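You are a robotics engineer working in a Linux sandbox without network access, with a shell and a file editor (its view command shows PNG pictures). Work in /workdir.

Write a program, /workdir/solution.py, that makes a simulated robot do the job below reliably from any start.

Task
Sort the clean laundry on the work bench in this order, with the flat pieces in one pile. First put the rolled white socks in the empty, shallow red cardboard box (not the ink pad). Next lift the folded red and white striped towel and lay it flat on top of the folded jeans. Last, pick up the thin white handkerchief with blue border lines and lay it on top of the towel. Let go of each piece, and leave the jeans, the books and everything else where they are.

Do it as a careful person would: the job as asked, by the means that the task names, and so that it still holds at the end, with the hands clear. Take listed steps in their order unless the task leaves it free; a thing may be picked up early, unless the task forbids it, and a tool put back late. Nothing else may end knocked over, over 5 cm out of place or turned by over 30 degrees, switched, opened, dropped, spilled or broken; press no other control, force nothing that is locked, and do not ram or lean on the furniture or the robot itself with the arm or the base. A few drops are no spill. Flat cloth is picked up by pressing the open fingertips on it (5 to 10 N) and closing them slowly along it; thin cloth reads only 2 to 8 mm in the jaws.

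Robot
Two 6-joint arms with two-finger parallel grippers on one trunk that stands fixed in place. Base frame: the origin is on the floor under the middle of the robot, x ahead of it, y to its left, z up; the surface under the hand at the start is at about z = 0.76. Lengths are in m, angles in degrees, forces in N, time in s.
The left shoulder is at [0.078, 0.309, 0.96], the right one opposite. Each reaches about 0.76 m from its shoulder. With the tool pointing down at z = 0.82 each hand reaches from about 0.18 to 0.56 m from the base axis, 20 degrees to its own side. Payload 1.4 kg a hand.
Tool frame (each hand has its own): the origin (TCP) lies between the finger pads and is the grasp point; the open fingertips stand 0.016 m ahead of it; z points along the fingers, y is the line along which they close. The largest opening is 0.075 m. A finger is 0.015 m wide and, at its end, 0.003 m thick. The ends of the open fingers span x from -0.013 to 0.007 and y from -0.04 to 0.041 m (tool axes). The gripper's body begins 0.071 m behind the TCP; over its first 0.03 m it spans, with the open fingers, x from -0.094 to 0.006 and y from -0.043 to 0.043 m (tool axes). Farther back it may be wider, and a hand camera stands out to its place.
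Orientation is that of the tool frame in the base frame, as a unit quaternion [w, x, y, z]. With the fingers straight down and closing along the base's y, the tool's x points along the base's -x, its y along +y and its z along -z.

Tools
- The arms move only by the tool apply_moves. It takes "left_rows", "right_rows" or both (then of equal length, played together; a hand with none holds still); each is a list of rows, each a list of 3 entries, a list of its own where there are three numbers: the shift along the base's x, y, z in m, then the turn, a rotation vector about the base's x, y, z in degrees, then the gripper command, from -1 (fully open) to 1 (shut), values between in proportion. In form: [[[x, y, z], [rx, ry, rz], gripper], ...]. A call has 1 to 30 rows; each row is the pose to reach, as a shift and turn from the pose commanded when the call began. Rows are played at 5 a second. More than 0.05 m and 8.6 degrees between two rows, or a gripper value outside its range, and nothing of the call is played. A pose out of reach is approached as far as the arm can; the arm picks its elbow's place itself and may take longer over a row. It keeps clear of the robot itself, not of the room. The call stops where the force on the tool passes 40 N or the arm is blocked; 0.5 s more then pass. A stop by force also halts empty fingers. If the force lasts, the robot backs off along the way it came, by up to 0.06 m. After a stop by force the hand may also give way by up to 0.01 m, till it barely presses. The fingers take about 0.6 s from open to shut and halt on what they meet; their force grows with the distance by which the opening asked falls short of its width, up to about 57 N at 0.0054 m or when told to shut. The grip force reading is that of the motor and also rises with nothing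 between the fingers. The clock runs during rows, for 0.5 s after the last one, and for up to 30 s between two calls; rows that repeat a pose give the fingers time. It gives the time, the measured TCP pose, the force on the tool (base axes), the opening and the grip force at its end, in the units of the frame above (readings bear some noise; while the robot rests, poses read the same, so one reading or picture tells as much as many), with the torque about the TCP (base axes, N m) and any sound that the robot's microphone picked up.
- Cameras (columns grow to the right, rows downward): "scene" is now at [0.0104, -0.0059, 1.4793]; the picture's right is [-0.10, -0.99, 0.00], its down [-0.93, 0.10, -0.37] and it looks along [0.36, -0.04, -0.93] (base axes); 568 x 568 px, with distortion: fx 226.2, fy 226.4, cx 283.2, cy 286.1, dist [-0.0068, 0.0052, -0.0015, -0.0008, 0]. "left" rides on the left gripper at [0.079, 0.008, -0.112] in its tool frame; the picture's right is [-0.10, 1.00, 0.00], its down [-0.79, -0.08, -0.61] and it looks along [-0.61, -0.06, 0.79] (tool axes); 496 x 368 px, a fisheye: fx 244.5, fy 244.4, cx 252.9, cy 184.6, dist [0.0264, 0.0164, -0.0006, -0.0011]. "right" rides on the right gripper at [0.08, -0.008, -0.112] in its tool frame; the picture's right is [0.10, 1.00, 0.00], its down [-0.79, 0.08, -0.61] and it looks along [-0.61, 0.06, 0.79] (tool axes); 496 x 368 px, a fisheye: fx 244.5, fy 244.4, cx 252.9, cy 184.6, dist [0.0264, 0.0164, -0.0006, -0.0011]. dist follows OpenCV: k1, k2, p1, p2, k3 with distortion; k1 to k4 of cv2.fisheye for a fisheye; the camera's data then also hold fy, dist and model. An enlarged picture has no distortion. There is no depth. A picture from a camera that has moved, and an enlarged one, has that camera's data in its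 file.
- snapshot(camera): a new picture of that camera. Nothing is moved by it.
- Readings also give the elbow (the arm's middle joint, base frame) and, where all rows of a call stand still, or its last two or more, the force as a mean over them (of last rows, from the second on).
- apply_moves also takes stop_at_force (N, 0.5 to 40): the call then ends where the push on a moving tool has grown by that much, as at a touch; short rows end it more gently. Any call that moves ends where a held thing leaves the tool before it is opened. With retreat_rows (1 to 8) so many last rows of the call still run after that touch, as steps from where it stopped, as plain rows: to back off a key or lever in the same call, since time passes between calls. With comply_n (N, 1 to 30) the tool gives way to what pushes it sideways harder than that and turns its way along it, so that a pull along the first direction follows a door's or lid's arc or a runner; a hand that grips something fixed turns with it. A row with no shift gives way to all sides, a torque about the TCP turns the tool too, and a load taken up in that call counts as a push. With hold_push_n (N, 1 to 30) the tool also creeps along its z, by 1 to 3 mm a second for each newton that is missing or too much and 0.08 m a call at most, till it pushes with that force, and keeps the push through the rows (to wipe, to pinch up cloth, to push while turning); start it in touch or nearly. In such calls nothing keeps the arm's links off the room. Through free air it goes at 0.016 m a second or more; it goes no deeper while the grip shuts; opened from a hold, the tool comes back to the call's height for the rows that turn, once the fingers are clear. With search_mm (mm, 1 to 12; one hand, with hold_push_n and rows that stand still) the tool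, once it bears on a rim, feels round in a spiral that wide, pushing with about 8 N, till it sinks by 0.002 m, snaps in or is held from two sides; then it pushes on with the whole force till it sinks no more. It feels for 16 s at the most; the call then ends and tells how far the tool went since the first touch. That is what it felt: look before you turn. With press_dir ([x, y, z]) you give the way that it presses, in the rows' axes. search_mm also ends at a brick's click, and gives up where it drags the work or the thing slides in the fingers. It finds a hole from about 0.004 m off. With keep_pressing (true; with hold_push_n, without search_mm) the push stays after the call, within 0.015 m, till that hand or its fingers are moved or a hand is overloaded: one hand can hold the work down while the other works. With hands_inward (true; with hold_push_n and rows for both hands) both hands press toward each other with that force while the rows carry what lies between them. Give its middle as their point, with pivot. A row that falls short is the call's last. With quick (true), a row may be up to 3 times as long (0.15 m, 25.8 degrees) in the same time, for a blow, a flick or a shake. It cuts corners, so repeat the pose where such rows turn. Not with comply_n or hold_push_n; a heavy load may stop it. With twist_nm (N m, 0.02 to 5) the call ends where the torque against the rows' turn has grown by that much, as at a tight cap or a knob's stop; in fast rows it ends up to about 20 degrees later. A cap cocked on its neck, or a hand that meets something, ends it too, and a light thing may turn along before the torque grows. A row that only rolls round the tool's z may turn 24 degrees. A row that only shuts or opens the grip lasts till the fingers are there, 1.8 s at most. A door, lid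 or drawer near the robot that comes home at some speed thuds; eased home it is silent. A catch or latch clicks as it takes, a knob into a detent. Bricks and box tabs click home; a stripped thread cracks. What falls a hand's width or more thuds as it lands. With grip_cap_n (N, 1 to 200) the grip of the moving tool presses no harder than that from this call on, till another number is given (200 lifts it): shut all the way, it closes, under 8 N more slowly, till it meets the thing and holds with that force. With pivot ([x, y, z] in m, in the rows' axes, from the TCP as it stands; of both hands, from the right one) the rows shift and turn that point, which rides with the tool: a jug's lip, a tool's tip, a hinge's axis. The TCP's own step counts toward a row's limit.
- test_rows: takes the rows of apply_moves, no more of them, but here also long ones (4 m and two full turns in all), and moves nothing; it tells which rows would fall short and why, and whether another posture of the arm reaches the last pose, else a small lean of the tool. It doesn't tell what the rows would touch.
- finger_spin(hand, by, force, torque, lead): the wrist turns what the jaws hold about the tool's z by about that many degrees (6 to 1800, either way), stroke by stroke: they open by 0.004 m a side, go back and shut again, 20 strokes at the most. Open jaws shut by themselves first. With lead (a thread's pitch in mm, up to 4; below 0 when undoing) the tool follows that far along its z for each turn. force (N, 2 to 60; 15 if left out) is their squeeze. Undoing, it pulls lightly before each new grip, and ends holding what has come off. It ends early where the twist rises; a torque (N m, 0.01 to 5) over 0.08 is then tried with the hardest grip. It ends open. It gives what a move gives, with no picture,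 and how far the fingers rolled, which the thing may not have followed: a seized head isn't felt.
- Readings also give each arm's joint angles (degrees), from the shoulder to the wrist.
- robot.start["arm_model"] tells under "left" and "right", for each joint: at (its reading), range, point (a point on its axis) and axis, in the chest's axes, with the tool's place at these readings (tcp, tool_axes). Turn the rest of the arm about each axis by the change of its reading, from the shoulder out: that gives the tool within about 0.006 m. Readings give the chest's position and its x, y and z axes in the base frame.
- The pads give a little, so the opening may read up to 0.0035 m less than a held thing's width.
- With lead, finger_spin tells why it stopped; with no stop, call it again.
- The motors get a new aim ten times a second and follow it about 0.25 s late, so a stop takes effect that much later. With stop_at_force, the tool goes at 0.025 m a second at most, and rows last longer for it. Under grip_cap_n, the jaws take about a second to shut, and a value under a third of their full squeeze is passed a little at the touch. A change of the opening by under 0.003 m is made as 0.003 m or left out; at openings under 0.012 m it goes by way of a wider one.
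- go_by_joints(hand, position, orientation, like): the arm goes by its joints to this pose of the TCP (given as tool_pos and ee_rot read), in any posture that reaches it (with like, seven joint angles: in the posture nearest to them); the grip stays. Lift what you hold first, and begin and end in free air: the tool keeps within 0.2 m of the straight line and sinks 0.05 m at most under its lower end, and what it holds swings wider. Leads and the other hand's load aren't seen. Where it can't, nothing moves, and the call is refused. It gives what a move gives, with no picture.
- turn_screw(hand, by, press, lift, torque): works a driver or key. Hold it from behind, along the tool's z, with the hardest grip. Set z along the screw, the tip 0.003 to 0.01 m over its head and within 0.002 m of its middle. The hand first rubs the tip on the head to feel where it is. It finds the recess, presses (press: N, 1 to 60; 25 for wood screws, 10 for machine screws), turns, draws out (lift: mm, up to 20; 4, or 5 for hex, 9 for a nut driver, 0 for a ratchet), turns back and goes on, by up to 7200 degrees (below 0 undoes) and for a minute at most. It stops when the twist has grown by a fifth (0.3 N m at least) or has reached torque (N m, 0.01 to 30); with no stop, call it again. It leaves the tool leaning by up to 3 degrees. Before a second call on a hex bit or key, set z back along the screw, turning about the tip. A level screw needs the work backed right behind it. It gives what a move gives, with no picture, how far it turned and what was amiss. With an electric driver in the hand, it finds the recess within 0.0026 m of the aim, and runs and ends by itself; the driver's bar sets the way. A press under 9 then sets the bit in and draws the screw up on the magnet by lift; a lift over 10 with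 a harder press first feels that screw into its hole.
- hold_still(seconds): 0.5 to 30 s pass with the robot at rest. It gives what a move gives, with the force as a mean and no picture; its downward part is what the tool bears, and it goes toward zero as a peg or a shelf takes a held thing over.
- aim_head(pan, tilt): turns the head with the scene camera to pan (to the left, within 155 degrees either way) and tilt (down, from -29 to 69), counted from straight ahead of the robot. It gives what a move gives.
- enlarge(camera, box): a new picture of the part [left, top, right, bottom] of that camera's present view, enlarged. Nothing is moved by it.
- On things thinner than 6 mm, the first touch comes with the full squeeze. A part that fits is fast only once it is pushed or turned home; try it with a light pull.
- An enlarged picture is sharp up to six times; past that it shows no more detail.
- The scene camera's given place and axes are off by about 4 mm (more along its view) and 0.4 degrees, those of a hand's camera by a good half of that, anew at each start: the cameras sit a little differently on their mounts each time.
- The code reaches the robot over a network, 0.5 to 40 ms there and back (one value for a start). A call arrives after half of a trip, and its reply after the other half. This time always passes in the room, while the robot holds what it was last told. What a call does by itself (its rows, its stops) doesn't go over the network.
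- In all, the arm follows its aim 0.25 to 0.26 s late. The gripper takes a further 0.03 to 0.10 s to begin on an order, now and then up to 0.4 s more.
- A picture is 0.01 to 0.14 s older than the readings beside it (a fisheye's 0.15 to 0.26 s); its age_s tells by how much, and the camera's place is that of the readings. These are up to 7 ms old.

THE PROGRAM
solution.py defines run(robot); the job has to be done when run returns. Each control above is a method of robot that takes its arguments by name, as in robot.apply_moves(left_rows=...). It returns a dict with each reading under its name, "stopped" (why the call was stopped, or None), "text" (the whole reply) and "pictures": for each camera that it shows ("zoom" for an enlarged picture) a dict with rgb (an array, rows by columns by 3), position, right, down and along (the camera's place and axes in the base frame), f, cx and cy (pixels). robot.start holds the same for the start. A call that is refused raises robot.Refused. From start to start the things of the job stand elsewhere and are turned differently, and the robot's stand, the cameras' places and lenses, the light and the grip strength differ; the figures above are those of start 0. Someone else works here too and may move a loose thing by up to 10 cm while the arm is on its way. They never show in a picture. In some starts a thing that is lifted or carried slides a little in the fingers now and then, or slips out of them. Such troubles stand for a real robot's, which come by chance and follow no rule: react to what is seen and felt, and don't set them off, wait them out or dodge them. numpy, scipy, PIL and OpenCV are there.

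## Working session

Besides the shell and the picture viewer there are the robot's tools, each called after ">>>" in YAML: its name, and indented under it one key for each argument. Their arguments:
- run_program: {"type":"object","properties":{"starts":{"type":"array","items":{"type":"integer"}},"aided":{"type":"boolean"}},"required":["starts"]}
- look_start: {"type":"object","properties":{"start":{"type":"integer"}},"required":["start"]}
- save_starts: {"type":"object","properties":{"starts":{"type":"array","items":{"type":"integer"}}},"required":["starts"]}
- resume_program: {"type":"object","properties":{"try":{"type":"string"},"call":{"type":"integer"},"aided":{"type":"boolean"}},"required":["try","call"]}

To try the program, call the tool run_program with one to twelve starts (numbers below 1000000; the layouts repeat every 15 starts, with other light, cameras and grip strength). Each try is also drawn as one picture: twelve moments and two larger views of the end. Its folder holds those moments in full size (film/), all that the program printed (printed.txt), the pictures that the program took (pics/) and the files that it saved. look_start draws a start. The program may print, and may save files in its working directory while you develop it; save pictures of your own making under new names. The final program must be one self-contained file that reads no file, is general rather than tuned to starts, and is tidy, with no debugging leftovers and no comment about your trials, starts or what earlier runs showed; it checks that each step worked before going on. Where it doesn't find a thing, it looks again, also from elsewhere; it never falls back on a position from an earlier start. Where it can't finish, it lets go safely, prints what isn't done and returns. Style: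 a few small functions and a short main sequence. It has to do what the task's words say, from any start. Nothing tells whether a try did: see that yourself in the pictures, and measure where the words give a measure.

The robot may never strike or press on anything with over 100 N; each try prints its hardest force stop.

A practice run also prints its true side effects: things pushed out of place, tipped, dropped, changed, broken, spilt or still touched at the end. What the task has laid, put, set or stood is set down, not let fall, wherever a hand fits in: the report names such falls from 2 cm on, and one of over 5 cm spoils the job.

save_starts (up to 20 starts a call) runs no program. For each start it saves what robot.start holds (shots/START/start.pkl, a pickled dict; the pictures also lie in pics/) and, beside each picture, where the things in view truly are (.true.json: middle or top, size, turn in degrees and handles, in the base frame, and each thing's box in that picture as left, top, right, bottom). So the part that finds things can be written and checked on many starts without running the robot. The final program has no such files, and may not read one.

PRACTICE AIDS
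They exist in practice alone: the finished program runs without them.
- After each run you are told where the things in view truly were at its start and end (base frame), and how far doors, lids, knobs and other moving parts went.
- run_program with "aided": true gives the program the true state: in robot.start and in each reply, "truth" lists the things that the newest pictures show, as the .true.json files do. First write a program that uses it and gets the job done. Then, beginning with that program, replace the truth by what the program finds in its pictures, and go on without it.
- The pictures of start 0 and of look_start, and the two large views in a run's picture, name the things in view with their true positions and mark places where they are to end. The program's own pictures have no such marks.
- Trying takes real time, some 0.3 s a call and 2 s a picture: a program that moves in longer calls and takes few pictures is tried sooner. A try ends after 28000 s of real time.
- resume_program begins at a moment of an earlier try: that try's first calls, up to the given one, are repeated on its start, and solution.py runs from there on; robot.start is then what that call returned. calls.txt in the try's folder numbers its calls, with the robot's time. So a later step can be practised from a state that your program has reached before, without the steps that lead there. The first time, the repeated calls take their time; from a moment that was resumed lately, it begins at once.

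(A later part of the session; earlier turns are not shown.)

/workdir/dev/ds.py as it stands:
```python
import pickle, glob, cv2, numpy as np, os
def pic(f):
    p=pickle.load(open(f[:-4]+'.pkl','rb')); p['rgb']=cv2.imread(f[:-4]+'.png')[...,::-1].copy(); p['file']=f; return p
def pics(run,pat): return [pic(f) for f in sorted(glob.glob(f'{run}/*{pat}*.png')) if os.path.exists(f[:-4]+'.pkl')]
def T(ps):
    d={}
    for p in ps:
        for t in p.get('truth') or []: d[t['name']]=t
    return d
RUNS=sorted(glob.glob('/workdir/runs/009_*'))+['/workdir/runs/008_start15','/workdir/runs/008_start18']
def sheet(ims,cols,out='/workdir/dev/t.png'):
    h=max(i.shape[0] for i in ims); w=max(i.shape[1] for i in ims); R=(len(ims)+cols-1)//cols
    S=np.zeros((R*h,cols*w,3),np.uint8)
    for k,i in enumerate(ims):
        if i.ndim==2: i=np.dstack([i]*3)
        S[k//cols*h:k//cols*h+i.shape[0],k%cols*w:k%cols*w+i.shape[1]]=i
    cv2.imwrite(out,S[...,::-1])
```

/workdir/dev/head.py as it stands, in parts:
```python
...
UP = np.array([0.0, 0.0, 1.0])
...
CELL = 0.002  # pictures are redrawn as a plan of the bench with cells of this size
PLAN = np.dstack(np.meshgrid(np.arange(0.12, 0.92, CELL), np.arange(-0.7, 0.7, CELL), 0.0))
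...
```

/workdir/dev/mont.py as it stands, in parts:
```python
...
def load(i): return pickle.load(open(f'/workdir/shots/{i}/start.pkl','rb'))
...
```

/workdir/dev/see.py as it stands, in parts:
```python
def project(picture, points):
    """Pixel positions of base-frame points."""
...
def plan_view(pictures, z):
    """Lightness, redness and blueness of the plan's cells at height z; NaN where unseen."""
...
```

>>> run_program:
  starts: [102,103,104,105,106,107,108,109,110,111,112,114]

```text
start 102: the program ran to its end; ended at 103 s after 75 calls; force stops 0; side effects: none; picture: runs/034_start102/film.png
truly, at the start (base frame, m): rolled socks middle [0.333, 0.416, 0.79], turned 129.0 degrees; red box top [0.29, 0.216, 0.764], turned -77.0 degrees; folded tea towel middle [0.38, -0.333, 0.858], turned -89.0 degrees; folded jeans middle [0.416, -0.024, 0.776], turned -89.0 degrees; handkerchief middle [0.568, 0.292, 0.779], its own corners [[0.441, 0.415, 0.779], [0.447, 0.167, 0.78], [0.695, 0.175, 0.779], [0.69, 0.416, 0.781]], 100% lying open; red card box middle [0.29, 0.216, 0.773], turned -77.0 degrees; book middle [0.39, -0.324, 0.835], turned -89.0 degrees; book middle [0.39, -0.324, 0.805], turned -89.0 degrees; book middle [0.39, -0.324, 0.775], turned -89.0 degrees; left bench drawer middle [0.371, 0.301, 0.645], slid to 0.0 (shut 0.0, open 0.32); right bench drawer middle [0.379, -0.309, 0.645], slid to 0.0 (shut 0.0, open 0.32); table ironing board middle [0.566, 0.393, 0.769], turned -89.0 degrees
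truly, at the end (base frame, m): rolled socks middle [0.287, 0.218, 0.794], turned -170.0 degrees; folded tea towel middle [0.425, -0.04, 0.8], turned -78.0 degrees; folded jeans middle [0.416, -0.024, 0.776], turned -89.0 degrees; handkerchief middle [0.431, -0.038, 0.811], its own corners [[0.386, 0.072, 0.792], [0.382, -0.107, 0.808], [0.516, -0.025, 0.817], [0.566, 0.025, 0.792]], 49% lying open; recipe card middle [0.247, -0.546, 0.761], turned -89.0 degrees; recipe card middle [0.352, -0.545, 0.761], turned -89.0 degrees; book middle [0.39, -0.324, 0.835], turned -89.0 degrees; book middle [0.39, -0.324, 0.805], turned -89.0 degrees; book middle [0.39, -0.324, 0.775], turned -89.0 degrees; cassette middle [0.486, -0.473, 0.764], turned -99.0 degrees; cassette middle [0.483, -0.603, 0.764], turned -81.0 degrees; red card box middle [0.29, 0.215, 0.773], turned -77.0 degrees; iron heat dial middle [0.639, 0.53, 0.909], turned to 0.0 degrees (shut 0.0, open 270.0); iron middle [0.639, 0.533, 0.921], turned -98.0 degrees; table ironing board middle [0.566, 0.393, 0.769], turned -89.0 degrees; cassette middle [0.573, -0.597, 0.764], turned -94.0 degrees
truly, parts that move: left bench drawer slides from 0 (shut) to 320 (open) mm: 0 at the start, 0 to 0 on the way, 0 at the end; right bench drawer slides from 0 (shut) to 320 (open) mm: 0 at the start, 0 to 0 on the way, 0 at the end; iron heat dial turns from 0 (shut) to 270 (open) degrees: 0 at the start, 0 to 0 on the way, 0 at the end; disc player play key slides from 0 (shut) to 2 (open) mm: -0 at the start, -0 to -0 on the way, -0 at the end; disc player open catch slides from 0 (shut) to 6 (open) mm: -0 at the start, -0 to -0 on the way, -0 at the end; disc player skip key slides from 0 (shut) to 2 (open) mm: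 -0 at the start, -0 to -0 on the way, -0 at the end
The laundry is sorted.

start 103: the program ran to its end; ended at 110 s after 77 calls; force stops 0; side effects: none; picture: runs/034_start103/film.png
truly, at the start (base frame, m): rolled socks middle [0.329, 0.309, 0.79], turned -138.0 degrees; red box top [0.333, 0.138, 0.764], turned -101.0 degrees; folded tea towel middle [0.362, -0.402, 0.858], turned -95.0 degrees; folded jeans middle [0.399, -0.102, 0.776], turned -92.0 degrees; handkerchief middle [0.612, 0.201, 0.779], its own corners [[0.499, 0.336, 0.779], [0.479, 0.088, 0.78], [0.727, 0.071, 0.779], [0.747, 0.312, 0.781]], 100% lying open; red card box middle [0.333, 0.138, 0.773], turned -101.0 degrees; book middle [0.373, -0.394, 0.835], turned -95.0 degrees; book middle [0.373, -0.394, 0.805], turned -95.0 degrees; book middle [0.373, -0.394, 0.775], turned -95.0 degrees; left bench drawer middle [0.418, 0.229, 0.645], slid to 0.0 (shut 0.0, open 0.32); right bench drawer middle [0.364, -0.379, 0.645], slid to 0.0 (shut 0.0, open 0.32); rubber stamp middle [0.63, -0.327, 0.799], turned -95.0 degrees
truly, at the end (base frame, m): rolled socks middle [0.325, 0.151, 0.794], turned 164.0 degrees; red box top [0.333, 0.138, 0.764], turned -101.0 degrees; folded tea towel middle [0.4, -0.117, 0.8], turned -88.0 degrees; folded jeans middle [0.399, -0.102, 0.776], turned -92.0 degrees; handkerchief middle [0.411, -0.108, 0.81], its own corners [[0.418, -0.034, 0.797], [0.371, -0.151, 0.816], [0.471, -0.068, 0.81], [0.546, -0.041, 0.803]], 54% lying open; book middle [0.374, -0.395, 0.835], turned -95.0 degrees; book middle [0.373, -0.394, 0.805], turned -95.0 degrees; recipe card middle [0.209, -0.601, 0.761], turned -95.0 degrees; recipe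 card middle [0.314, -0.61, 0.761], turned -95.0 degrees; book middle [0.373, -0.394, 0.775], turned -95.0 degrees; cassette middle [0.454, -0.552, 0.764], turned -105.0 degrees; cassette middle [0.438, -0.681, 0.764], turned -87.0 degrees; disc player play key middle [0.585, -0.549, 0.801], slid to -0.0 (shut 0.0, open 0.002); disc player skip key middle [0.583, -0.578, 0.801], slid to -0.0 (shut 0.0, open 0.002); cassette middle [0.528, -0.684, 0.764], turned -100.0 degrees; disc player open catch middle [0.61, -0.556, 0.807], slid to -0.0 (shut 0.0, open 0.006)
truly, parts that move: left bench drawer slides from 0 (shut) to 320 (open) mm: 0 at the start, 0 to 0 on the way, 0 at the end; right bench drawer slides from 0 (shut) to 320 (open) mm: 0 at the start, 0 to 0 on the way, 0 at the end; disc player play key slides from 0 (shut) to 2 (open) mm: -0 at the start, -0 to -0 on the way, -0 at the end; disc player skip key slides from 0 (shut) to 2 (open) mm: -0 at the start, -0 to -0 on the way, -0 at the end; iron heat dial turns from 0 (shut) to 270 (open) degrees: 0 at the start, 0 to 0 on the way, 0 at the end; disc player open catch slides from 0 (shut) to 6 (open) mm: -0 at the start, -0 to -0 on the way, -0 at the end
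The laundry is sorted.

start 104: the program ran to its end; ended at 110 s after 82 calls; force stops 0; side effects: none; picture: runs/034_start104/film.png
truly, at the start (base frame, m): rolled socks middle [0.444, 0.427, 0.79], turned -163.0 degrees; red box top [0.337, 0.19, 0.764], turned 134.0 degrees; folded tea towel middle [0.422, -0.402, 0.858], turned -92.0 degrees; folded jeans middle [0.379, -0.117, 0.776], turned -91.0 degrees; handkerchief middle [0.642, 0.213, 0.779], its own corners [[0.522, 0.342, 0.779], [0.515, 0.094, 0.78], [0.763, 0.089, 0.779], [0.771, 0.331, 0.781]], 100% lying open; book middle [0.433, -0.393, 0.835], turned -92.0 degrees; book middle [0.433, -0.393, 0.805], turned -92.0 degrees; book middle [0.433, -0.393, 0.775], turned -92.0 degrees; red card box middle [0.337, 0.19, 0.773], turned 134.0 degrees; right bench drawer middle [0.422, -0.378, 0.645], slid to 0.0 (shut 0.0, open 0.32)
truly, at the end (base frame, m): rolled socks middle [0.342, 0.187, 0.794], turned -133.0 degrees; folded tea towel middle [0.39, -0.123, 0.8], turned -85.0 degrees; folded jeans middle [0.379, -0.117, 0.776], turned -91.0 degrees; handkerchief middle [0.389, -0.125, 0.815], its own corners [[0.387, -0.039, 0.792], [0.364, -0.17, 0.808], [0.486, -0.181, 0.797], [0.522, -0.082, 0.793]], 51% lying open; recipe card middle [0.279, -0.607, 0.761], turned -92.0 degrees; book middle [0.434, -0.394, 0.835], turned -92.0 degrees; book middle [0.433, -0.394, 0.805], turned -92.0 degrees; recipe card middle [0.384, -0.612, 0.761], turned -92.0 degrees; book middle [0.433, -0.393, 0.775], turned -92.0 degrees; cassette middle [0.522, -0.547, 0.764], turned -102.0 degrees; red card box middle [0.337, 0.19, 0.773], turned 134.0 degrees; cassette middle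 [0.512, -0.677, 0.764], turned -84.0 degrees; right bench drawer middle [0.422, -0.378, 0.645], slid to 0.0 (shut 0.0, open 0.32)
truly, parts that move: right bench drawer slides from 0 (shut) to 320 (open) mm: 0 at the start, 0 to 0 on the way, 0 at the end; iron heat dial turns from 0 (shut) to 270 (open) degrees: 0 at the start, 0 to 0 on the way, 0 at the end; left bench drawer slides from 0 (shut) to 320 (open) mm: 0 at the start, 0 to 0 on the way, 0 at the end; disc player play key slides from 0 (shut) to 2 (open) mm: -0 at the start, -0 to -0 on the way, -0 at the end; disc player open catch slides from 0 (shut) to 6 (open) mm: -0 at the start, -0 to -0 on the way, -0 at the end; disc player skip key slides from 0 (shut) to 2 (open) mm: -0 at the start, -0 to -0 on the way, -0 at the end
The laundry is sorted.

start 105: the program ran to its end; ended at 102 s after 76 calls; force stops 0; side effects: none; picture: runs/034_start105/film.png
truly, at the start (base frame, m): rolled socks middle [0.379, 0.4, 0.79], turned -140.0 degrees; red box top [0.373, 0.214, 0.764], turned -162.0 degrees; folded tea towel middle [0.416, -0.457, 0.858], turned -90.0 degrees; folded jeans middle [0.444, -0.179, 0.776], turned 95.0 degrees; handkerchief middle [0.607, 0.167, 0.779], its own corners [[0.481, 0.291, 0.779], [0.485, 0.042, 0.78], [0.733, 0.049, 0.779], [0.73, 0.29, 0.781]], 100% lying open; book middle [0.426, -0.449, 0.835], turned -90.0 degrees; book middle [0.426, -0.449, 0.805], turned -90.0 degrees; book middle [0.426, -0.449, 0.775], turned -90.0 degrees; red card box middle [0.373, 0.214, 0.773], turned -162.0 degrees; iron middle [0.68, 0.407, 0.921], turned -98.0 degrees; right bench drawer middle [0.415, -0.434, 0.645], slid to 0.0 (shut 0.0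, open 0.32); iron heat dial middle [0.68, 0.404, 0.909], turned to 0.0 degrees (shut 0.0, open 270.0); rubber stamp middle [0.675, -0.357, 0.799], turned -90.0 degrees; table ironing board middle [0.606, 0.268, 0.769], turned -90.0 degrees; sponge middle [0.704, -0.107, 0.776]
truly, at the end (base frame, m): rolled socks middle [0.368, 0.225, 0.794], turned 110.0 degrees; red box top [0.373, 0.214, 0.764], turned -162.0 degrees; folded tea towel middle [0.459, -0.177, 0.8], turned -85.0 degrees; folded jeans middle [0.444, -0.18, 0.776], turned 95.0 degrees; handkerchief middle [0.444, -0.174, 0.811], its own corners [[0.443, -0.07, 0.792], [0.419, -0.256, 0.807], [0.541, -0.219, 0.808], [0.514, -0.05, 0.792]], 50% lying open; book middle [0.426, -0.449, 0.835], turned -90.0 degrees; book middle [0.426, -0.449, 0.805], turned -90.0 degrees; recipe card middle [0.282, -0.669, 0.761], turned -90.0 degrees; book middle [0.426, -0.449, 0.775], turned -90.0 degrees; recipe card middle [0.387, -0.669, 0.761], turned -90.0 degrees; cassette middle [0.522, -0.598, 0.764], turned -100.0 degrees; right bench drawer middle [0.415, -0.434, 0.645], slid to 0.0 (shut 0.0, open 0.32); red card box middle [0.373, 0.214, 0.773], turned -162.0 degrees
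truly, parts that move: right bench drawer slides from 0 (shut) to 320 (open) mm: 0 at the start, 0 to 0 on the way, 0 at the end; iron heat dial turns from 0 (shut) to 270 (open) degrees: 0 at the start, 0 to 0 on the way, 0 at the end; left bench drawer slides from 0 (shut) to 320 (open) mm: 0 at the start, 0 to 0 on the way, 0 at the end; disc player play key slides from 0 (shut) to 2 (open) mm: -0 at the start, -0 to -0 on the way, -0 at the end; disc player skip key slides from 0 (shut) to 2 (open) mm: -0 at the start, -0 to -0 on the way, -0 at the end; disc player open catch slides from 0 (shut) to 6 (open) mm: -0 at the start, -0 to -0 on the way, -0 at the end
The laundry is sorted.

start 106: the program ran to its end; ended at 104 s after 76 calls; force stops 0; side effects: none; picture: runs/034_start106/film.png
truly, at the start (base frame, m): rolled socks middle [0.288, 0.479, 0.79], turned 70.0 degrees; red box top [0.278, 0.299, 0.764], turned 99.0 degrees; folded tea towel middle [0.448, -0.309, 0.858], turned -87.0 degrees; folded jeans middle [0.47, 0.002, 0.776], turned -87.0 degrees; handkerchief middle [0.606, 0.325, 0.779], its own corners [[0.474, 0.441, 0.779], [0.491, 0.193, 0.78], [0.739, 0.213, 0.779], [0.723, 0.454, 0.781]], 100% lying open; red card box middle [0.278, 0.299, 0.773], turned 99.0 degrees; book middle [0.458, -0.299, 0.835], turned -87.0 degrees; left bench drawer middle [0.41, 0.324, 0.645], slid to 0.0 (shut 0.0, open 0.32); book middle [0.458, -0.299, 0.805], turned -87.0 degrees; book middle [0.458, -0.299, 0.775], turned -87.0 degrees; table ironing board middle [0.6, 0.425, 0.769], turned -87.0 degrees
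truly, at the end (base frame, m): rolled socks middle [0.273, 0.295, 0.795], turned 7.0 degrees; folded tea towel middle [0.484, -0.008, 0.8], turned -81.0 degrees; folded jeans middle [0.47, 0.002, 0.776], turned -87.0 degrees; handkerchief middle [0.488, -0.002, 0.813], its own corners [[0.464, 0.096, 0.792], [0.454, -0.088, 0.809], [0.574, 0.002, 0.795], [0.538, 0.133, 0.797]], 49% lying open; recipe card middle [0.326, -0.528, 0.761], turned -87.0 degrees; recipe card middle [0.431, -0.521, 0.761], turned -87.0 degrees; red card box middle [0.278, 0.299, 0.773], turned 99.0 degrees; book middle [0.458, -0.299, 0.835], turned -87.0 degrees; book middle [0.458, -0.299, 0.805], turned -87.0 degrees; book middle [0.458, -0.299, 0.775], turned -87.0 degrees; cassette middle [0.562, -0.444, 0.764], turned -97.0 degrees; cassette middle [0.565, -0.574, 0.764], turned -79.0 degrees
truly, parts that move: left bench drawer slides from 0 (shut) to 320 (open) mm: 0 at the start, 0 to 0 on the way, 0 at the end; iron heat dial turns from 0 (shut) to 270 (open) degrees: 0 at the start, 0 to 0 on the way, 0 at the end; right bench drawer slides from 0 (shut) to 320 (open) mm: 0 at the start, 0 to 0 on the way, 0 at the end; disc player play key slides from 0 (shut) to 2 (open) mm: -0 at the start, -0 to -0 on the way, -0 at the end; disc player open catch slides from 0 (shut) to 6 (open) mm: -0 at the start, -0 to -0 on the way, -0 at the end; disc player skip key slides from 0 (shut) to 2 (open) mm: -0 at the start, -0 to -0 on the way, -0 at the end
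The laundry is sorted.

start 107: the program ran to its end; ended at 119 s after 82 calls; force stops 0; side effects: none; picture: runs/034_start107/film.png
truly, at the start (base frame, m): rolled socks middle [0.428, 0.284, 0.79], turned -115.0 degrees; red box top [0.414, 0.122, 0.764], turned -7.0 degrees; folded tea towel middle [0.494, -0.467, 0.858], turned -91.0 degrees; folded jeans middle [0.533, -0.17, 0.776], turned -96.0 degrees; handkerchief middle [0.705, 0.15, 0.779], its own corners [[0.583, 0.278, 0.779], [0.58, 0.029, 0.78], [0.828, 0.028, 0.779], [0.832, 0.27, 0.781]], 100% lying open; book middle [0.505, -0.459, 0.835], turned -91.0 degrees; book middle [0.505, -0.459, 0.805], turned -91.0 degrees; book middle [0.505, -0.459, 0.775], turned -91.0 degrees; red card box middle [0.414, 0.122, 0.773], turned -7.0 degrees; right bench drawer middle [0.494, -0.444, 0.645], slid to 0.0 (shut 0.0, open 0.32)
truly, at the end (base frame, m): rolled socks middle [0.413, 0.133, 0.794], turned 84.0 degrees; red box top [0.414, 0.123, 0.764], turned -7.0 degrees; folded tea towel middle [0.545, -0.182, 0.8], turned -113.0 degrees; folded jeans middle [0.532, -0.17, 0.776], turned -96.0 degrees; handkerchief middle [0.545, -0.19, 0.813], its own corners [[0.527, -0.075, 0.799], [0.503, -0.25, 0.802], [0.558, -0.142, 0.808], [0.68, -0.141, 0.803]], 52% lying open; book middle [0.505, -0.459, 0.835], turned -91.0 degrees; recipe card middle [0.354, -0.675, 0.761], turned -91.0 degrees; book middle [0.505, -0.459, 0.805], turned -91.0 degrees; book middle [0.505, -0.459, 0.775], turned -91.0 degrees; recipe card middle [0.459, -0.678, 0.761], turned -91.0 degrees
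truly, parts that move: right bench drawer slides from 0 (shut) to 320 (open) mm: 0 at the start, 0 to 0 on the way, 0 at the end; left bench drawer slides from 0 (shut) to 320 (open) mm: 0 at the start, 0 to 0 on the way, 0 at the end; iron heat dial turns from 0 (shut) to 270 (open) degrees: 0 at the start, 0 to 0 on the way, 0 at the end; disc player play key slides from 0 (shut) to 2 (open) mm: -0 at the start, -0 to -0 on the way, -0 at the end; disc player skip key slides from 0 (shut) to 2 (open) mm: -0 at the start, -0 to -0 on the way, -0 at the end; disc player open catch slides from 0 (shut) to 6 (open) mm: -0 at the start, -0 to -0 on the way, -0 at the end
The laundry is sorted.

start 108: the program ran to its end; ended at 112 s after 76 calls; force stops 0; side effects: none; picture: runs/034_start108/film.png
truly, at the start (base frame, m): rolled socks middle [0.24, 0.423, 0.79], turned 92.0 degrees; red box top [0.367, 0.279, 0.764], turned 5.0 degrees; folded tea towel middle [0.402, -0.286, 0.858], turned -89.0 degrees; folded jeans middle [0.36, -0.016, 0.776], turned -84.0 degrees; handkerchief middle [0.588, 0.34, 0.779], its own corners [[0.461, 0.462, 0.779], [0.467, 0.214, 0.78], [0.715, 0.223, 0.779], [0.71, 0.464, 0.781]], 100% lying open; red card box middle [0.367, 0.279, 0.773], turned 5.0 degrees; book middle [0.412, -0.277, 0.835], turned -89.0 degrees; book middle [0.412, -0.277, 0.805], turned -89.0 degrees; book middle [0.412, -0.277, 0.775], turned -89.0 degrees; left bench drawer middle [0.391, 0.348, 0.645], slid to 0.0 (shut 0.0, open 0.32); table ironing board middle [0.586, 0.441, 0.769], turned -89.0 degrees; right bench drawer middle [0.401, -0.262, 0.645], slid to 0.0 (shut 0.0, open 0.32)
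truly, at the end (base frame, m): rolled socks middle [0.354, 0.286, 0.794], turned -84.0 degrees; folded tea towel middle [0.362, -0.03, 0.8], turned -83.0 degrees; folded jeans middle [0.36, -0.016, 0.776], turned -84.0 degrees; handkerchief middle [0.359, -0.041, 0.811], its own corners [[0.335, 0.055, 0.798], [0.307, -0.08, 0.818], [0.458, -0.074, 0.792], [0.491, 0.021, 0.792]], 62% lying open; recipe card middle [0.271, -0.499, 0.761], turned -89.0 degrees; recipe card middle [0.376, -0.498, 0.761], turned -89.0 degrees; book middle [0.412, -0.277, 0.835], turned -89.0 degrees; book middle [0.412, -0.277, 0.805], turned -89.0 degrees; red card box middle [0.365, 0.279, 0.773], turned 5.0 degrees; book middle [0.412, -0.277, 0.775], turned -89.0 degrees; cassette middle [0.506, -0.556, 0.764], turned -81.0 degrees; cassette middle [0.509, -0.426, 0.764], turned -99.0 degrees; eject key middle [0.541, -0.779, 0.905], slid to -0.0 (shut 0.0, open 0.008); fabric mist bottle middle [0.431, -0.851, 1.191], turned -99.0 degrees
truly, parts that move: left bench drawer slides from 0 (shut) to 320 (open) mm: 0 at the start, 0 to 0 on the way, 0 at the end; right bench drawer slides from 0 (shut) to 320 (open) mm: 0 at the start, 0 to 0 on the way, 0 at the end; eject key slides from 0 (shut) to 8 (open) mm: -0 at the start, -0 to -0 on the way, -0 at the end; iron heat dial turns from 0 (shut) to 270 (open) degrees: 0 at the start, 0 to 0 on the way, 0 at the end; disc player play key slides from 0 (shut) to 2 (open) mm: -0 at the start, -0 to -0 on the way, -0 at the end; disc player open catch slides from 0 (shut) to 6 (open) mm: -0 at the start, -0 to -0 on the way, -0 at the end; disc player skip key slides from 0 (shut) to 2 (open) mm: -0 at the start, -0 to -0 on the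 way, -0 at the end
The laundry is sorted.

start 109: the program ran to its end; ended at 124 s after 89 calls; force stops 0; side effects: none; picture: runs/034_start109/film.png
truly, at the start (base frame, m): rolled socks middle [0.382, 0.45, 0.79], turned 91.0 degrees; red box top [0.301, 0.178, 0.764], turned 63.0 degrees; folded tea towel middle [0.366, -0.39, 0.858], turned -95.0 degrees; folded jeans middle [0.432, -0.086, 0.776], turned -95.0 degrees; handkerchief middle [0.613, 0.214, 0.779], its own corners [[0.499, 0.349, 0.779], [0.481, 0.101, 0.78], [0.728, 0.085, 0.779], [0.747, 0.326, 0.781]], 100% lying open; book middle [0.377, -0.382, 0.835], turned -95.0 degrees; book middle [0.377, -0.382, 0.805], turned -95.0 degrees; book middle [0.377, -0.382, 0.775], turned -95.0 degrees; red card box middle [0.301, 0.178, 0.773], turned 63.0 degrees; right bench drawer middle [0.367, -0.366, 0.645], slid to 0.0 (shut 0.0, open 0.32); rubber stamp middle [0.633, -0.314, 0.799], turned -95.0 degrees; left bench drawer middle [0.419, 0.241, 0.645], slid to 0.0 (shut 0.0, open 0.32); table ironing board middle [0.622, 0.314, 0.769], turned -95.0 degrees
truly, at the end (base frame, m): rolled socks middle [0.303, 0.183, 0.795], turned -25.0 degrees; folded tea towel middle [0.439, -0.092, 0.8], turned -82.0 degrees; folded jeans middle [0.432, -0.086, 0.776], turned -95.0 degrees; handkerchief middle [0.425, -0.086, 0.811], its own corners [[0.391, 0.02, 0.792], [0.402, -0.156, 0.81], [0.532, -0.126, 0.793], [0.49, 0.038, 0.792]], 56% lying open; book middle [0.377, -0.383, 0.835], turned -95.0 degrees; recipe card middle [0.213, -0.589, 0.761], turned -95.0 degrees; book middle [0.377, -0.382, 0.805], turned -95.0 degrees; recipe card middle [0.318, -0.598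, 0.761], turned -95.0 degrees; book middle [0.377, -0.382, 0.775], turned -95.0 degrees; cassette middle [0.458, -0.54, 0.764], turned -105.0 degrees; cassette middle [0.442, -0.669, 0.764], turned -87.0 degrees; red card box middle [0.301, 0.178, 0.773], turned 63.0 degrees; disc player play key middle [0.589, -0.536, 0.801], slid to -0.0 (shut 0.0, open 0.002); disc player skip key middle [0.587, -0.565, 0.801], slid to -0.0 (shut 0.0, open 0.002); cassette middle [0.532, -0.672, 0.764], turned -100.0 degrees; disc player open catch middle [0.614, -0.543, 0.807], slid to -0.0 (shut 0.0, open 0.006)
truly, parts that move: right bench drawer slides from 0 (shut) to 320 (open) mm: 0 at the start, 0 to 0 on the way, 0 at the end; left bench drawer slides from 0 (shut) to 320 (open) mm: 0 at the start, 0 to 0 on the way, 0 at the end; disc player play key slides from 0 (shut) to 2 (open) mm: -0 at the start, -0 to -0 on the way, -0 at the end; disc player skip key slides from 0 (shut) to 2 (open) mm: -0 at the start, -0 to -0 on the way, -0 at the end; iron heat dial turns from 0 (shut) to 270 (open) degrees: 0 at the start, 0 to 0 on the way, 0 at the end; disc player open catch slides from 0 (shut) to 6 (open) mm: -0 at the start, -0 to -0 on the way, -0 at the end
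Attempt given up: the socks are not where they were seen
The laundry is sorted.

start 110: the program ran to its end; ended at 104 s after 74 calls; force stops 0; side effects: none; picture: runs/034_start110/film.png
truly, at the start (base frame, m): rolled socks middle [0.298, 0.477, 0.79], turned 61.0 degrees; red box top [0.346, 0.26, 0.764], turned 2.0 degrees; folded tea towel middle [0.424, -0.3, 0.858], turned -86.0 degrees; folded jeans middle [0.398, -0.029, 0.776], turned -88.0 degrees; handkerchief middle [0.572, 0.336, 0.779], its own corners [[0.438, 0.451, 0.779], [0.459, 0.203, 0.78], [0.706, 0.227, 0.779], [0.686, 0.468, 0.781]], 100% lying open; red card box middle [0.346, 0.26, 0.773], turned 2.0 degrees; book middle [0.434, -0.29, 0.835], turned -86.0 degrees; book middle [0.434, -0.29, 0.805], turned -86.0 degrees; book middle [0.434, -0.29, 0.775], turned -86.0 degrees; left bench drawer middle [0.375, 0.332, 0.645], slid to 0.0 (shut 0.0, open 0.32); right bench drawer middle [0.422, -0.276, 0.645], slid to 0.0 (shut 0.0, open 0.32)
truly, at the end (base frame, m): rolled socks middle [0.335, 0.267, 0.794], turned -86.0 degrees; folded tea towel middle [0.403, -0.036, 0.8], turned -76.0 degrees; folded jeans middle [0.398, -0.029, 0.776], turned -88.0 degrees; handkerchief middle [0.399, -0.037, 0.808], its own corners [[0.35, 0.053, 0.792], [0.35, -0.09, 0.813], [0.491, -0.031, 0.799], [0.524, 0.056, 0.799]], 66% lying open; recipe card middle [0.306, -0.521, 0.761], turned -86.0 degrees; recipe card middle [0.41, -0.513, 0.761], turned -86.0 degrees; book middle [0.434, -0.291, 0.835], turned -86.0 degrees; book middle [0.434, -0.29, 0.805], turned -86.0 degrees; red card box middle [0.346, 0.26, 0.773], turned 2.0 degrees; book middle [0.434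, -0.29, 0.775], turned -86.0 degrees; cassette middle [0.54, -0.433, 0.764], turned -96.0 degrees; cassette middle [0.544, -0.563, 0.764], turned -78.0 degrees; iron heat dial middle [0.628, 0.578, 0.909], turned to 0.0 degrees (shut 0.0, open 270.0); table ironing board middle [0.564, 0.436, 0.769], turned -86.0 degrees; iron middle [0.628, 0.581, 0.921], turned -94.0 degrees
truly, parts that move: left bench drawer slides from 0 (shut) to 320 (open) mm: 0 at the start, 0 to 0 on the way, 0 at the end; right bench drawer slides from 0 (shut) to 320 (open) mm: 0 at the start, 0 to 0 on the way, 0 at the end; iron heat dial turns from 0 (shut) to 270 (open) degrees: 0 at the start, 0 to 0 on the way, 0 at the end; disc player play key slides from 0 (shut) to 2 (open) mm: -0 at the start, -0 to -0 on the way, -0 at the end; disc player open catch slides from 0 (shut) to 6 (open) mm: -0 at the start, -0 to -0 on the way, -0 at the end; disc player skip key slides from 0 (shut) to 2 (open) mm: -0 at the start, -0 to -0 on the way, -0 at the end
The laundry is sorted.

start 111: the program ran to its end; ended at 40 s after 67 calls; force stops 0; side effects: none; picture: runs/034_start111/film.png
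truly, at the start (base frame, m): rolled socks middle [0.38, 0.308, 0.79], turned 157.0 degrees; red box top [0.385, 0.149, 0.764], turned -92.0 degrees; folded tea towel middle [0.414, -0.401, 0.858], turned -92.0 degrees; folded jeans middle [0.375, -0.136, 0.776], turned -96.0 degrees; handkerchief middle [0.633, 0.214, 0.779], its own corners [[0.513, 0.343, 0.779], [0.506, 0.095, 0.78], [0.754, 0.09, 0.779], [0.762, 0.332, 0.781]], 100% lying open; red card box middle [0.385, 0.149, 0.773], turned -92.0 degrees; book middle [0.424, -0.393, 0.835], turned -92.0 degrees; book middle [0.424, -0.393, 0.805], turned -92.0 degrees; book middle [0.424, -0.393, 0.775], turned -92.0 degrees; left bench drawer middle [0.437, 0.232, 0.645], slid to 0.0 (shut 0.0, open 0.32); right bench drawer middle [0.414, -0.377, 0.645], slid to 0.0 (shut 0.0, open 0.32); rubber stamp middle [0.677, -0.312, 0.799], turned -92.0 degrees; table ironing board middle [0.637, 0.315, 0.769], turned -92.0 degrees; cassette middle [0.513, -0.546, 0.764], turned -102.0 degrees
truly, at the end (base frame, m): rolled socks middle [0.439, 0.346, 0.791], turned 166.0 degrees; red box top [0.385, 0.149, 0.764], turned -92.0 degrees; folded tea towel middle [0.414, -0.401, 0.858], turned -92.0 degrees; folded jeans middle [0.375, -0.136, 0.776], turned -96.0 degrees; handkerchief middle [0.633, 0.214, 0.779], its own corners [[0.513, 0.343, 0.779], [0.506, 0.095, 0.78], [0.754, 0.09, 0.779], [0.762, 0.332, 0.781]], 100% lying open; book middle [0.424, -0.393, 0.835], turned -92.0 degrees; recipe card middle [0.271, -0.607, 0.761], turned -92.0 degrees; book middle [0.424, -0.393, 0.805], turned -92.0 degrees; recipe card middle [0.376, -0.611, 0.761], turned -92.0 degrees; book middle [0.424, -0.393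, 0.775], turned -92.0 degrees; cassette middle [0.513, -0.546, 0.764], turned -102.0 degrees; cassette middle [0.503, -0.676, 0.764], turned -84.0 degrees; right bench drawer middle [0.414, -0.377, 0.645], slid to 0.0 (shut 0.0, open 0.32)
truly, parts that move: left bench drawer slides from 0 (shut) to 320 (open) mm: 0 at the start, 0 to 0 on the way, 0 at the end; right bench drawer slides from 0 (shut) to 320 (open) mm: 0 at the start, 0 to 0 on the way, 0 at the end; iron heat dial turns from 0 (shut) to 270 (open) degrees: 0 at the start, 0 to 0 on the way, 0 at the end
Attempt given up: the socks are not where they were seen
Attempt given up: cannot see the socks
Attempt given up: cannot see the socks
Attempt given up: cannot see the socks
Attempt given up: cannot see the socks
Attempt given up: cannot see the socks
Attempt given up: cannot see the socks
Not done: socks into the box, towel onto the jeans, handkerchief onto the towel

start 112: the program ran to its end; ended at 104 s after 73 calls; force stops 0; side effects: none; picture: runs/034_start112/film.png
truly, at the start (base frame, m): rolled socks middle [0.319, 0.375, 0.79], turned 75.0 degrees; red box top [0.365, 0.226, 0.764], turned -178.0 degrees; folded tea towel middle [0.438, -0.336, 0.858], turned -88.0 degrees; folded jeans middle [0.447, -0.058, 0.776], turned -87.0 degrees; handkerchief middle [0.607, 0.294, 0.779], its own corners [[0.477, 0.413, 0.779], [0.49, 0.165, 0.78], [0.737, 0.18, 0.779], [0.726, 0.422, 0.781]], 100% lying open; red card box middle [0.365, 0.226, 0.773], turned -178.0 degrees; book middle [0.447, -0.327, 0.835], turned -88.0 degrees; book middle [0.447, -0.327, 0.805], turned -88.0 degrees; book middle [0.447, -0.327, 0.775], turned -88.0 degrees; left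 bench drawer middle [0.411, 0.297, 0.645], slid to 0.0 (shut 0.0, open 0.32); right bench drawer middle [0.436, -0.313, 0.645], slid to 0.0 (shut 0.0, open 0.32)
truly, at the end (base frame, m): rolled socks middle [0.365, 0.217, 0.794], turned -86.0 degrees; folded tea towel middle [0.461, -0.065, 0.8], turned -79.0 degrees; folded jeans middle [0.447, -0.058, 0.776], turned -87.0 degrees; handkerchief middle [0.459, -0.085, 0.81], its own corners [[0.417, 0.011, 0.792], [0.438, -0.147, 0.806], [0.506, -0.066, 0.808], [0.587, -0.022, 0.809]], 63% lying open; recipe card middle [0.312, -0.553, 0.761], turned -88.0 degrees; recipe card middle [0.417, -0.549, 0.761], turned -88.0 degrees; book middle [0.447, -0.327, 0.835], turned -88.0 degrees; book middle [0.447, -0.327, 0.805], turned -88.0 degrees; book middle [0.447, -0.327, 0.775], turned -88.0 degrees; red card box middle [0.364, 0.226, 0.773], turned -178.0 degrees; cassette middle [0.549, -0.473, 0.764], turned -98.0 degrees; cassette middle [0.549, -0.603, 0.764], turned -80.0 degrees
truly, parts that move: left bench drawer slides from 0 (shut) to 320 (open) mm: 0 at the start, 0 to 0 on the way, 0 at the end; right bench drawer slides from 0 (shut) to 320 (open) mm: 0 at the start, 0 to 0 on the way, 0 at the end; iron heat dial turns from 0 (shut) to 270 (open) degrees: 0 at the start, 0 to 0 on the way, 0 at the end; disc player play key slides from 0 (shut) to 2 (open) mm: -0 at the start, -0 to -0 on the way, -0 at the end; disc player open catch slides from 0 (shut) to 6 (open) mm: -0 at the start, -0 to -0 on the way, -0 at the end; disc player skip key slides from 0 (shut) to 2 (open) mm: -0 at the start, -0 to -0 on the way, -0 at the end
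The laundry is sorted.

start 114: the program ran to its end; ended at 100 s after 78 calls; force stops 0; side effects: none; picture: runs/034_start114/film.png
truly, at the start (base frame, m): rolled socks middle [0.4, 0.228, 0.79], turned 64.0 degrees; red box top [0.313, 0.054, 0.764], turned 94.0 degrees; folded tea towel middle [0.39, -0.519, 0.858], turned -96.0 degrees; folded jeans middle [0.461, -0.216, 0.776], turned -96.0 degrees; handkerchief middle [0.647, 0.082, 0.779], its own corners [[0.535, 0.218, 0.779], [0.512, -0.03, 0.78], [0.76, -0.049, 0.779], [0.782, 0.191, 0.781]], 100% lying open; red card box middle [0.313, 0.054, 0.773], turned 94.0 degrees; book middle [0.401, -0.511, 0.835], turned -96.0 degrees; book middle [0.401, -0.511, 0.805], turned -96.0 degrees; book middle [0.401, -0.511, 0.775], turned -96.0 degrees; left bench drawer middle [0.453, 0.112, 0.645], slid to 0.0 (shut 0.0, open 0.32); right bench drawer middle [0.392, -0.495, 0.645], slid to 0.0 (shut 0.0, open 0.32); rubber stamp middle [0.659, -0.447, 0.799], turned -96.0 degrees; sponge middle [0.713, -0.201, 0.776]
truly, at the end (base frame, m): rolled socks middle [0.311, 0.042, 0.794], turned 6.0 degrees; folded tea towel middle [0.476, -0.218, 0.8], turned -91.0 degrees; folded jeans middle [0.461, -0.216, 0.776], turned -96.0 degrees; handkerchief middle [0.466, -0.239, 0.81], its own corners [[0.452, -0.108, 0.798], [0.433, -0.291, 0.808], [0.532, -0.342, 0.792], [0.602, -0.162, 0.792]], 64% lying open; book middle [0.401, -0.511, 0.835], turned -96.0 degrees; book middle [0.401, -0.511, 0.805], turned -96.0 degrees; book middle [0.401, -0.511, 0.775], turned -96.0 degrees; recipe card middle [0.235, -0.715, 0.761], turned -96.0 degrees; recipe card middle [0.339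, -0.726, 0.761], turned -96.0 degrees; cassette middle [0.48, -0.67, 0.764], turned -106.0 degrees; right bench drawer middle [0.392, -0.495, 0.645], slid to 0.0 (shut 0.0, open 0.32)
truly, parts that move: left bench drawer slides from 0 (shut) to 320 (open) mm: 0 at the start, 0 to 0 on the way, 0 at the end; right bench drawer slides from 0 (shut) to 320 (open) mm: 0 at the start, 0 to 0 on the way, 0 at the end; iron heat dial turns from 0 (shut) to 270 (open) degrees: 0 at the start, 0 to 0 on the way, 0 at the end; disc player play key slides from 0 (shut) to 2 (open) mm: -0 at the start, -0 to -0 on the way, -0 at the end; disc player skip key slides from 0 (shut) to 2 (open) mm: -0 at the start, -0 to -0 on the way, -0 at the end; disc player open catch slides from 0 (shut) to 6 (open) mm: -0 at the start, -0 to -0 on the way, -0 at the end
The laundry is sorted.
```

```bash
cd /workdir/runs; ls 034_start111/pics | head -30; cat 034_start111/pics/$(ls 034_start111/pics | grep json | sed -n 4p) | head -c 600; cat ../dev/ev4.py
```

```text
000_left.json
000_left.png
000_right.json
000_right.png
000_scene.json
000_scene.png
005_zoom.json
005_zoom.png
006_zoom.json
006_zoom.png
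009_left.json
009_left.png
012_left.json
012_left.png
017_zoom.json
017_zoom.png
018_zoom.json
018_zoom.png
020_zoom.json
020_zoom.png
021_zoom.json
021_zoom.png
024_zoom.json
024_zoom.png
025_zoom.json
025_zoom.png
027_zoom.json
027_zoom.png
028_zoom.json
028_zoom.png
{"position": [0.0213, -0.0, 1.4885], "right": [-0.0011, -1.0, 0.0], "down": [-0.8659, 0.0009, -0.5002], "along": [0.5002, -0.0005, -0.8659], "f": 578.5, "cx": 510.5, "cy": 319.1, "age_s": 0.132}import sys,re
from ds import *
for f in ('head','see'): exec(open(f'/workdir/dev/{f}.py').read())
from multiprocessing import Pool
def sets():
    for r in sorted(glob.glob('/workdir/runs/0*')):
        if r.split('/')[-1][:3] in ('016','017'): continue
        fs=[f for f in sorted(glob.glob(r+'/*.png')) if os.path.exists(f[:-4]+'.pkl') and re.search(r'zoom_socks|left_socks|zoom_s[01]',f)]
        i=0
        while i<len(fs):
            n=2 if 'zoom' in fs[i] else 1
            yield fs[i:i+n]; i+=n
def cands(fs):
    ps=[pic(f) for f in fs]; z=.79
    light,red,blue=plan_view(ps,z); tint=red-blue; pale=(tint<.3)&(light>-.7)
    out=[]
    for k,m in enumerate((True,tint<.2,tint<.1,red+blue>-.09,red+blue>-.06,red>0,light>.05,light>.3)):
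        for t in patches(pale&m,z,.008,.024):
            if misfit(t,.105,.063)<.3 and apart(t.centre,SHOULDER)<.56:
                out.append((k,t.centre,t.yaw,misfit(t,.105,.063),share(tint>.3,t,True),share(red>-0.01,t),share(red+blue>-.09,t)))
    tr=T(ps).get('rolled socks'); old=find_socks(ps)
    return fs[0][14:],out,tr and tr['centre'],old and old.centre
if __name__=='__main__':
    with Pool(4) as p: R=p.map(cands,list(sets()))
    pickle.dump(R,open('cands.pkl','wb')); print(len(R))
```

```bash
cd /workdir/dev; cat ds.py; cat > v1.py <<'E'
from ev4 import *
import json
def jp(f):
    p={k:(np.array(v) if isinstance(v,list) else v) for k,v in json.load(open(f[:-4]+'.json')).items()}; p['rgb']=cv2.imread(f)[...,::-1]; return p
if __name__=='__main__':
    d='/workdir/runs/034_start111/pics/'
    rows=[]
    for fs in (['017_zoom.png','018_zoom.png'],['012_left.png']):
        ps=[jp(d+f) for f in fs]; light,red,blue=plan_view(ps,.79)
        rgb=cv2.remap(np.ascontiguousarray(ps[0]['rgb'][...,::-1]),project(ps[0],PLAN+UP*.79).astype(np.float32),None,cv2.INTER_LINEAR)
        cut=lambda a:cv2.resize(np.ascontiguousarray(a[450:600,90:240].swapaxes(0,1)[::-1,::-1]),None,fx=2,fy=2,interpolation=0)
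        cm=lambda a,lo,hi:cv2.applyColorMap((np.clip((np.nan_to_num(a)-lo)/(hi-lo),0,1)*255).astype(np.uint8),cv2.COLORMAP_JET)
        rows.append(np.hstack([cut(rgb),cut(cm(light,-.7,.7)),cut(cm(red-blue,-.2,.4)),cut(cm(-red-blue,-.1,.2))]))
        for n,(x,y) in dict(sock=(.43,.35),board=(.52,.42)).items():
            i,j=int((y+.7)/CELL),int((x-.12)/CELL); s=np.s_[i-8:i+8,j-8:j+8]
            print(n,[f'{a[s].mean():.2f}+-{a[s].std():.2f}' for a in(light,red,red-blue,-red-blue)])
    cv2.imwrite('t.png',np.vstack(rows))
E
python3 v1.py
```

```text
import pickle, glob, cv2, numpy as np, os
def pic(f):
    p=pickle.load(open(f[:-4]+'.pkl','rb')); p['rgb']=cv2.imread(f[:-4]+'.png')[...,::-1].copy(); p['file']=f; return p
def pics(run,pat): return [pic(f) for f in sorted(glob.glob(f'{run}/*{pat}*.png')) if os.path.exists(f[:-4]+'.pkl')]
def T(ps):
    d={}
    for p in ps:
        for t in p.get('truth') or []: d[t['name']]=t
    return d
RUNS=sorted(glob.glob('/workdir/runs/009_*'))+['/workdir/runs/008_start15','/workdir/runs/008_start18']
def sheet(ims,cols,out='/workdir/dev/t.png'):
    h=max(i.shape[0] for i in ims); w=max(i.shape[1] for i in ims); R=(len(ims)+cols-1)//cols
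    S=np.zeros((R*h,cols*w,3),np.uint8)
    for k,i in enumerate(ims):
        if i.ndim==2: i=np.dstack([i]*3)
        S[k//cols*h:k//cols*h+i.shape[0],k%cols*w:k%cols*w+i.shape[1]]=i
    cv2.imwrite(out,S[...,::-1])
sock ['0.37+-0.09', '-0.00+-0.02', '-0.01+-0.05', '-0.01+-0.00']
board ['0.08+-0.02', '-0.03+-0.00', '-0.08+-0.00', '-0.02+-0.00']
sock ['-0.62+-0.40', '0.12+-0.05', '0.30+-0.09', '0.06+-0.03']
board ['0.17+-0.01', '-0.02+-0.00', '-0.04+-0.01', '-0.01+-0.01']
```

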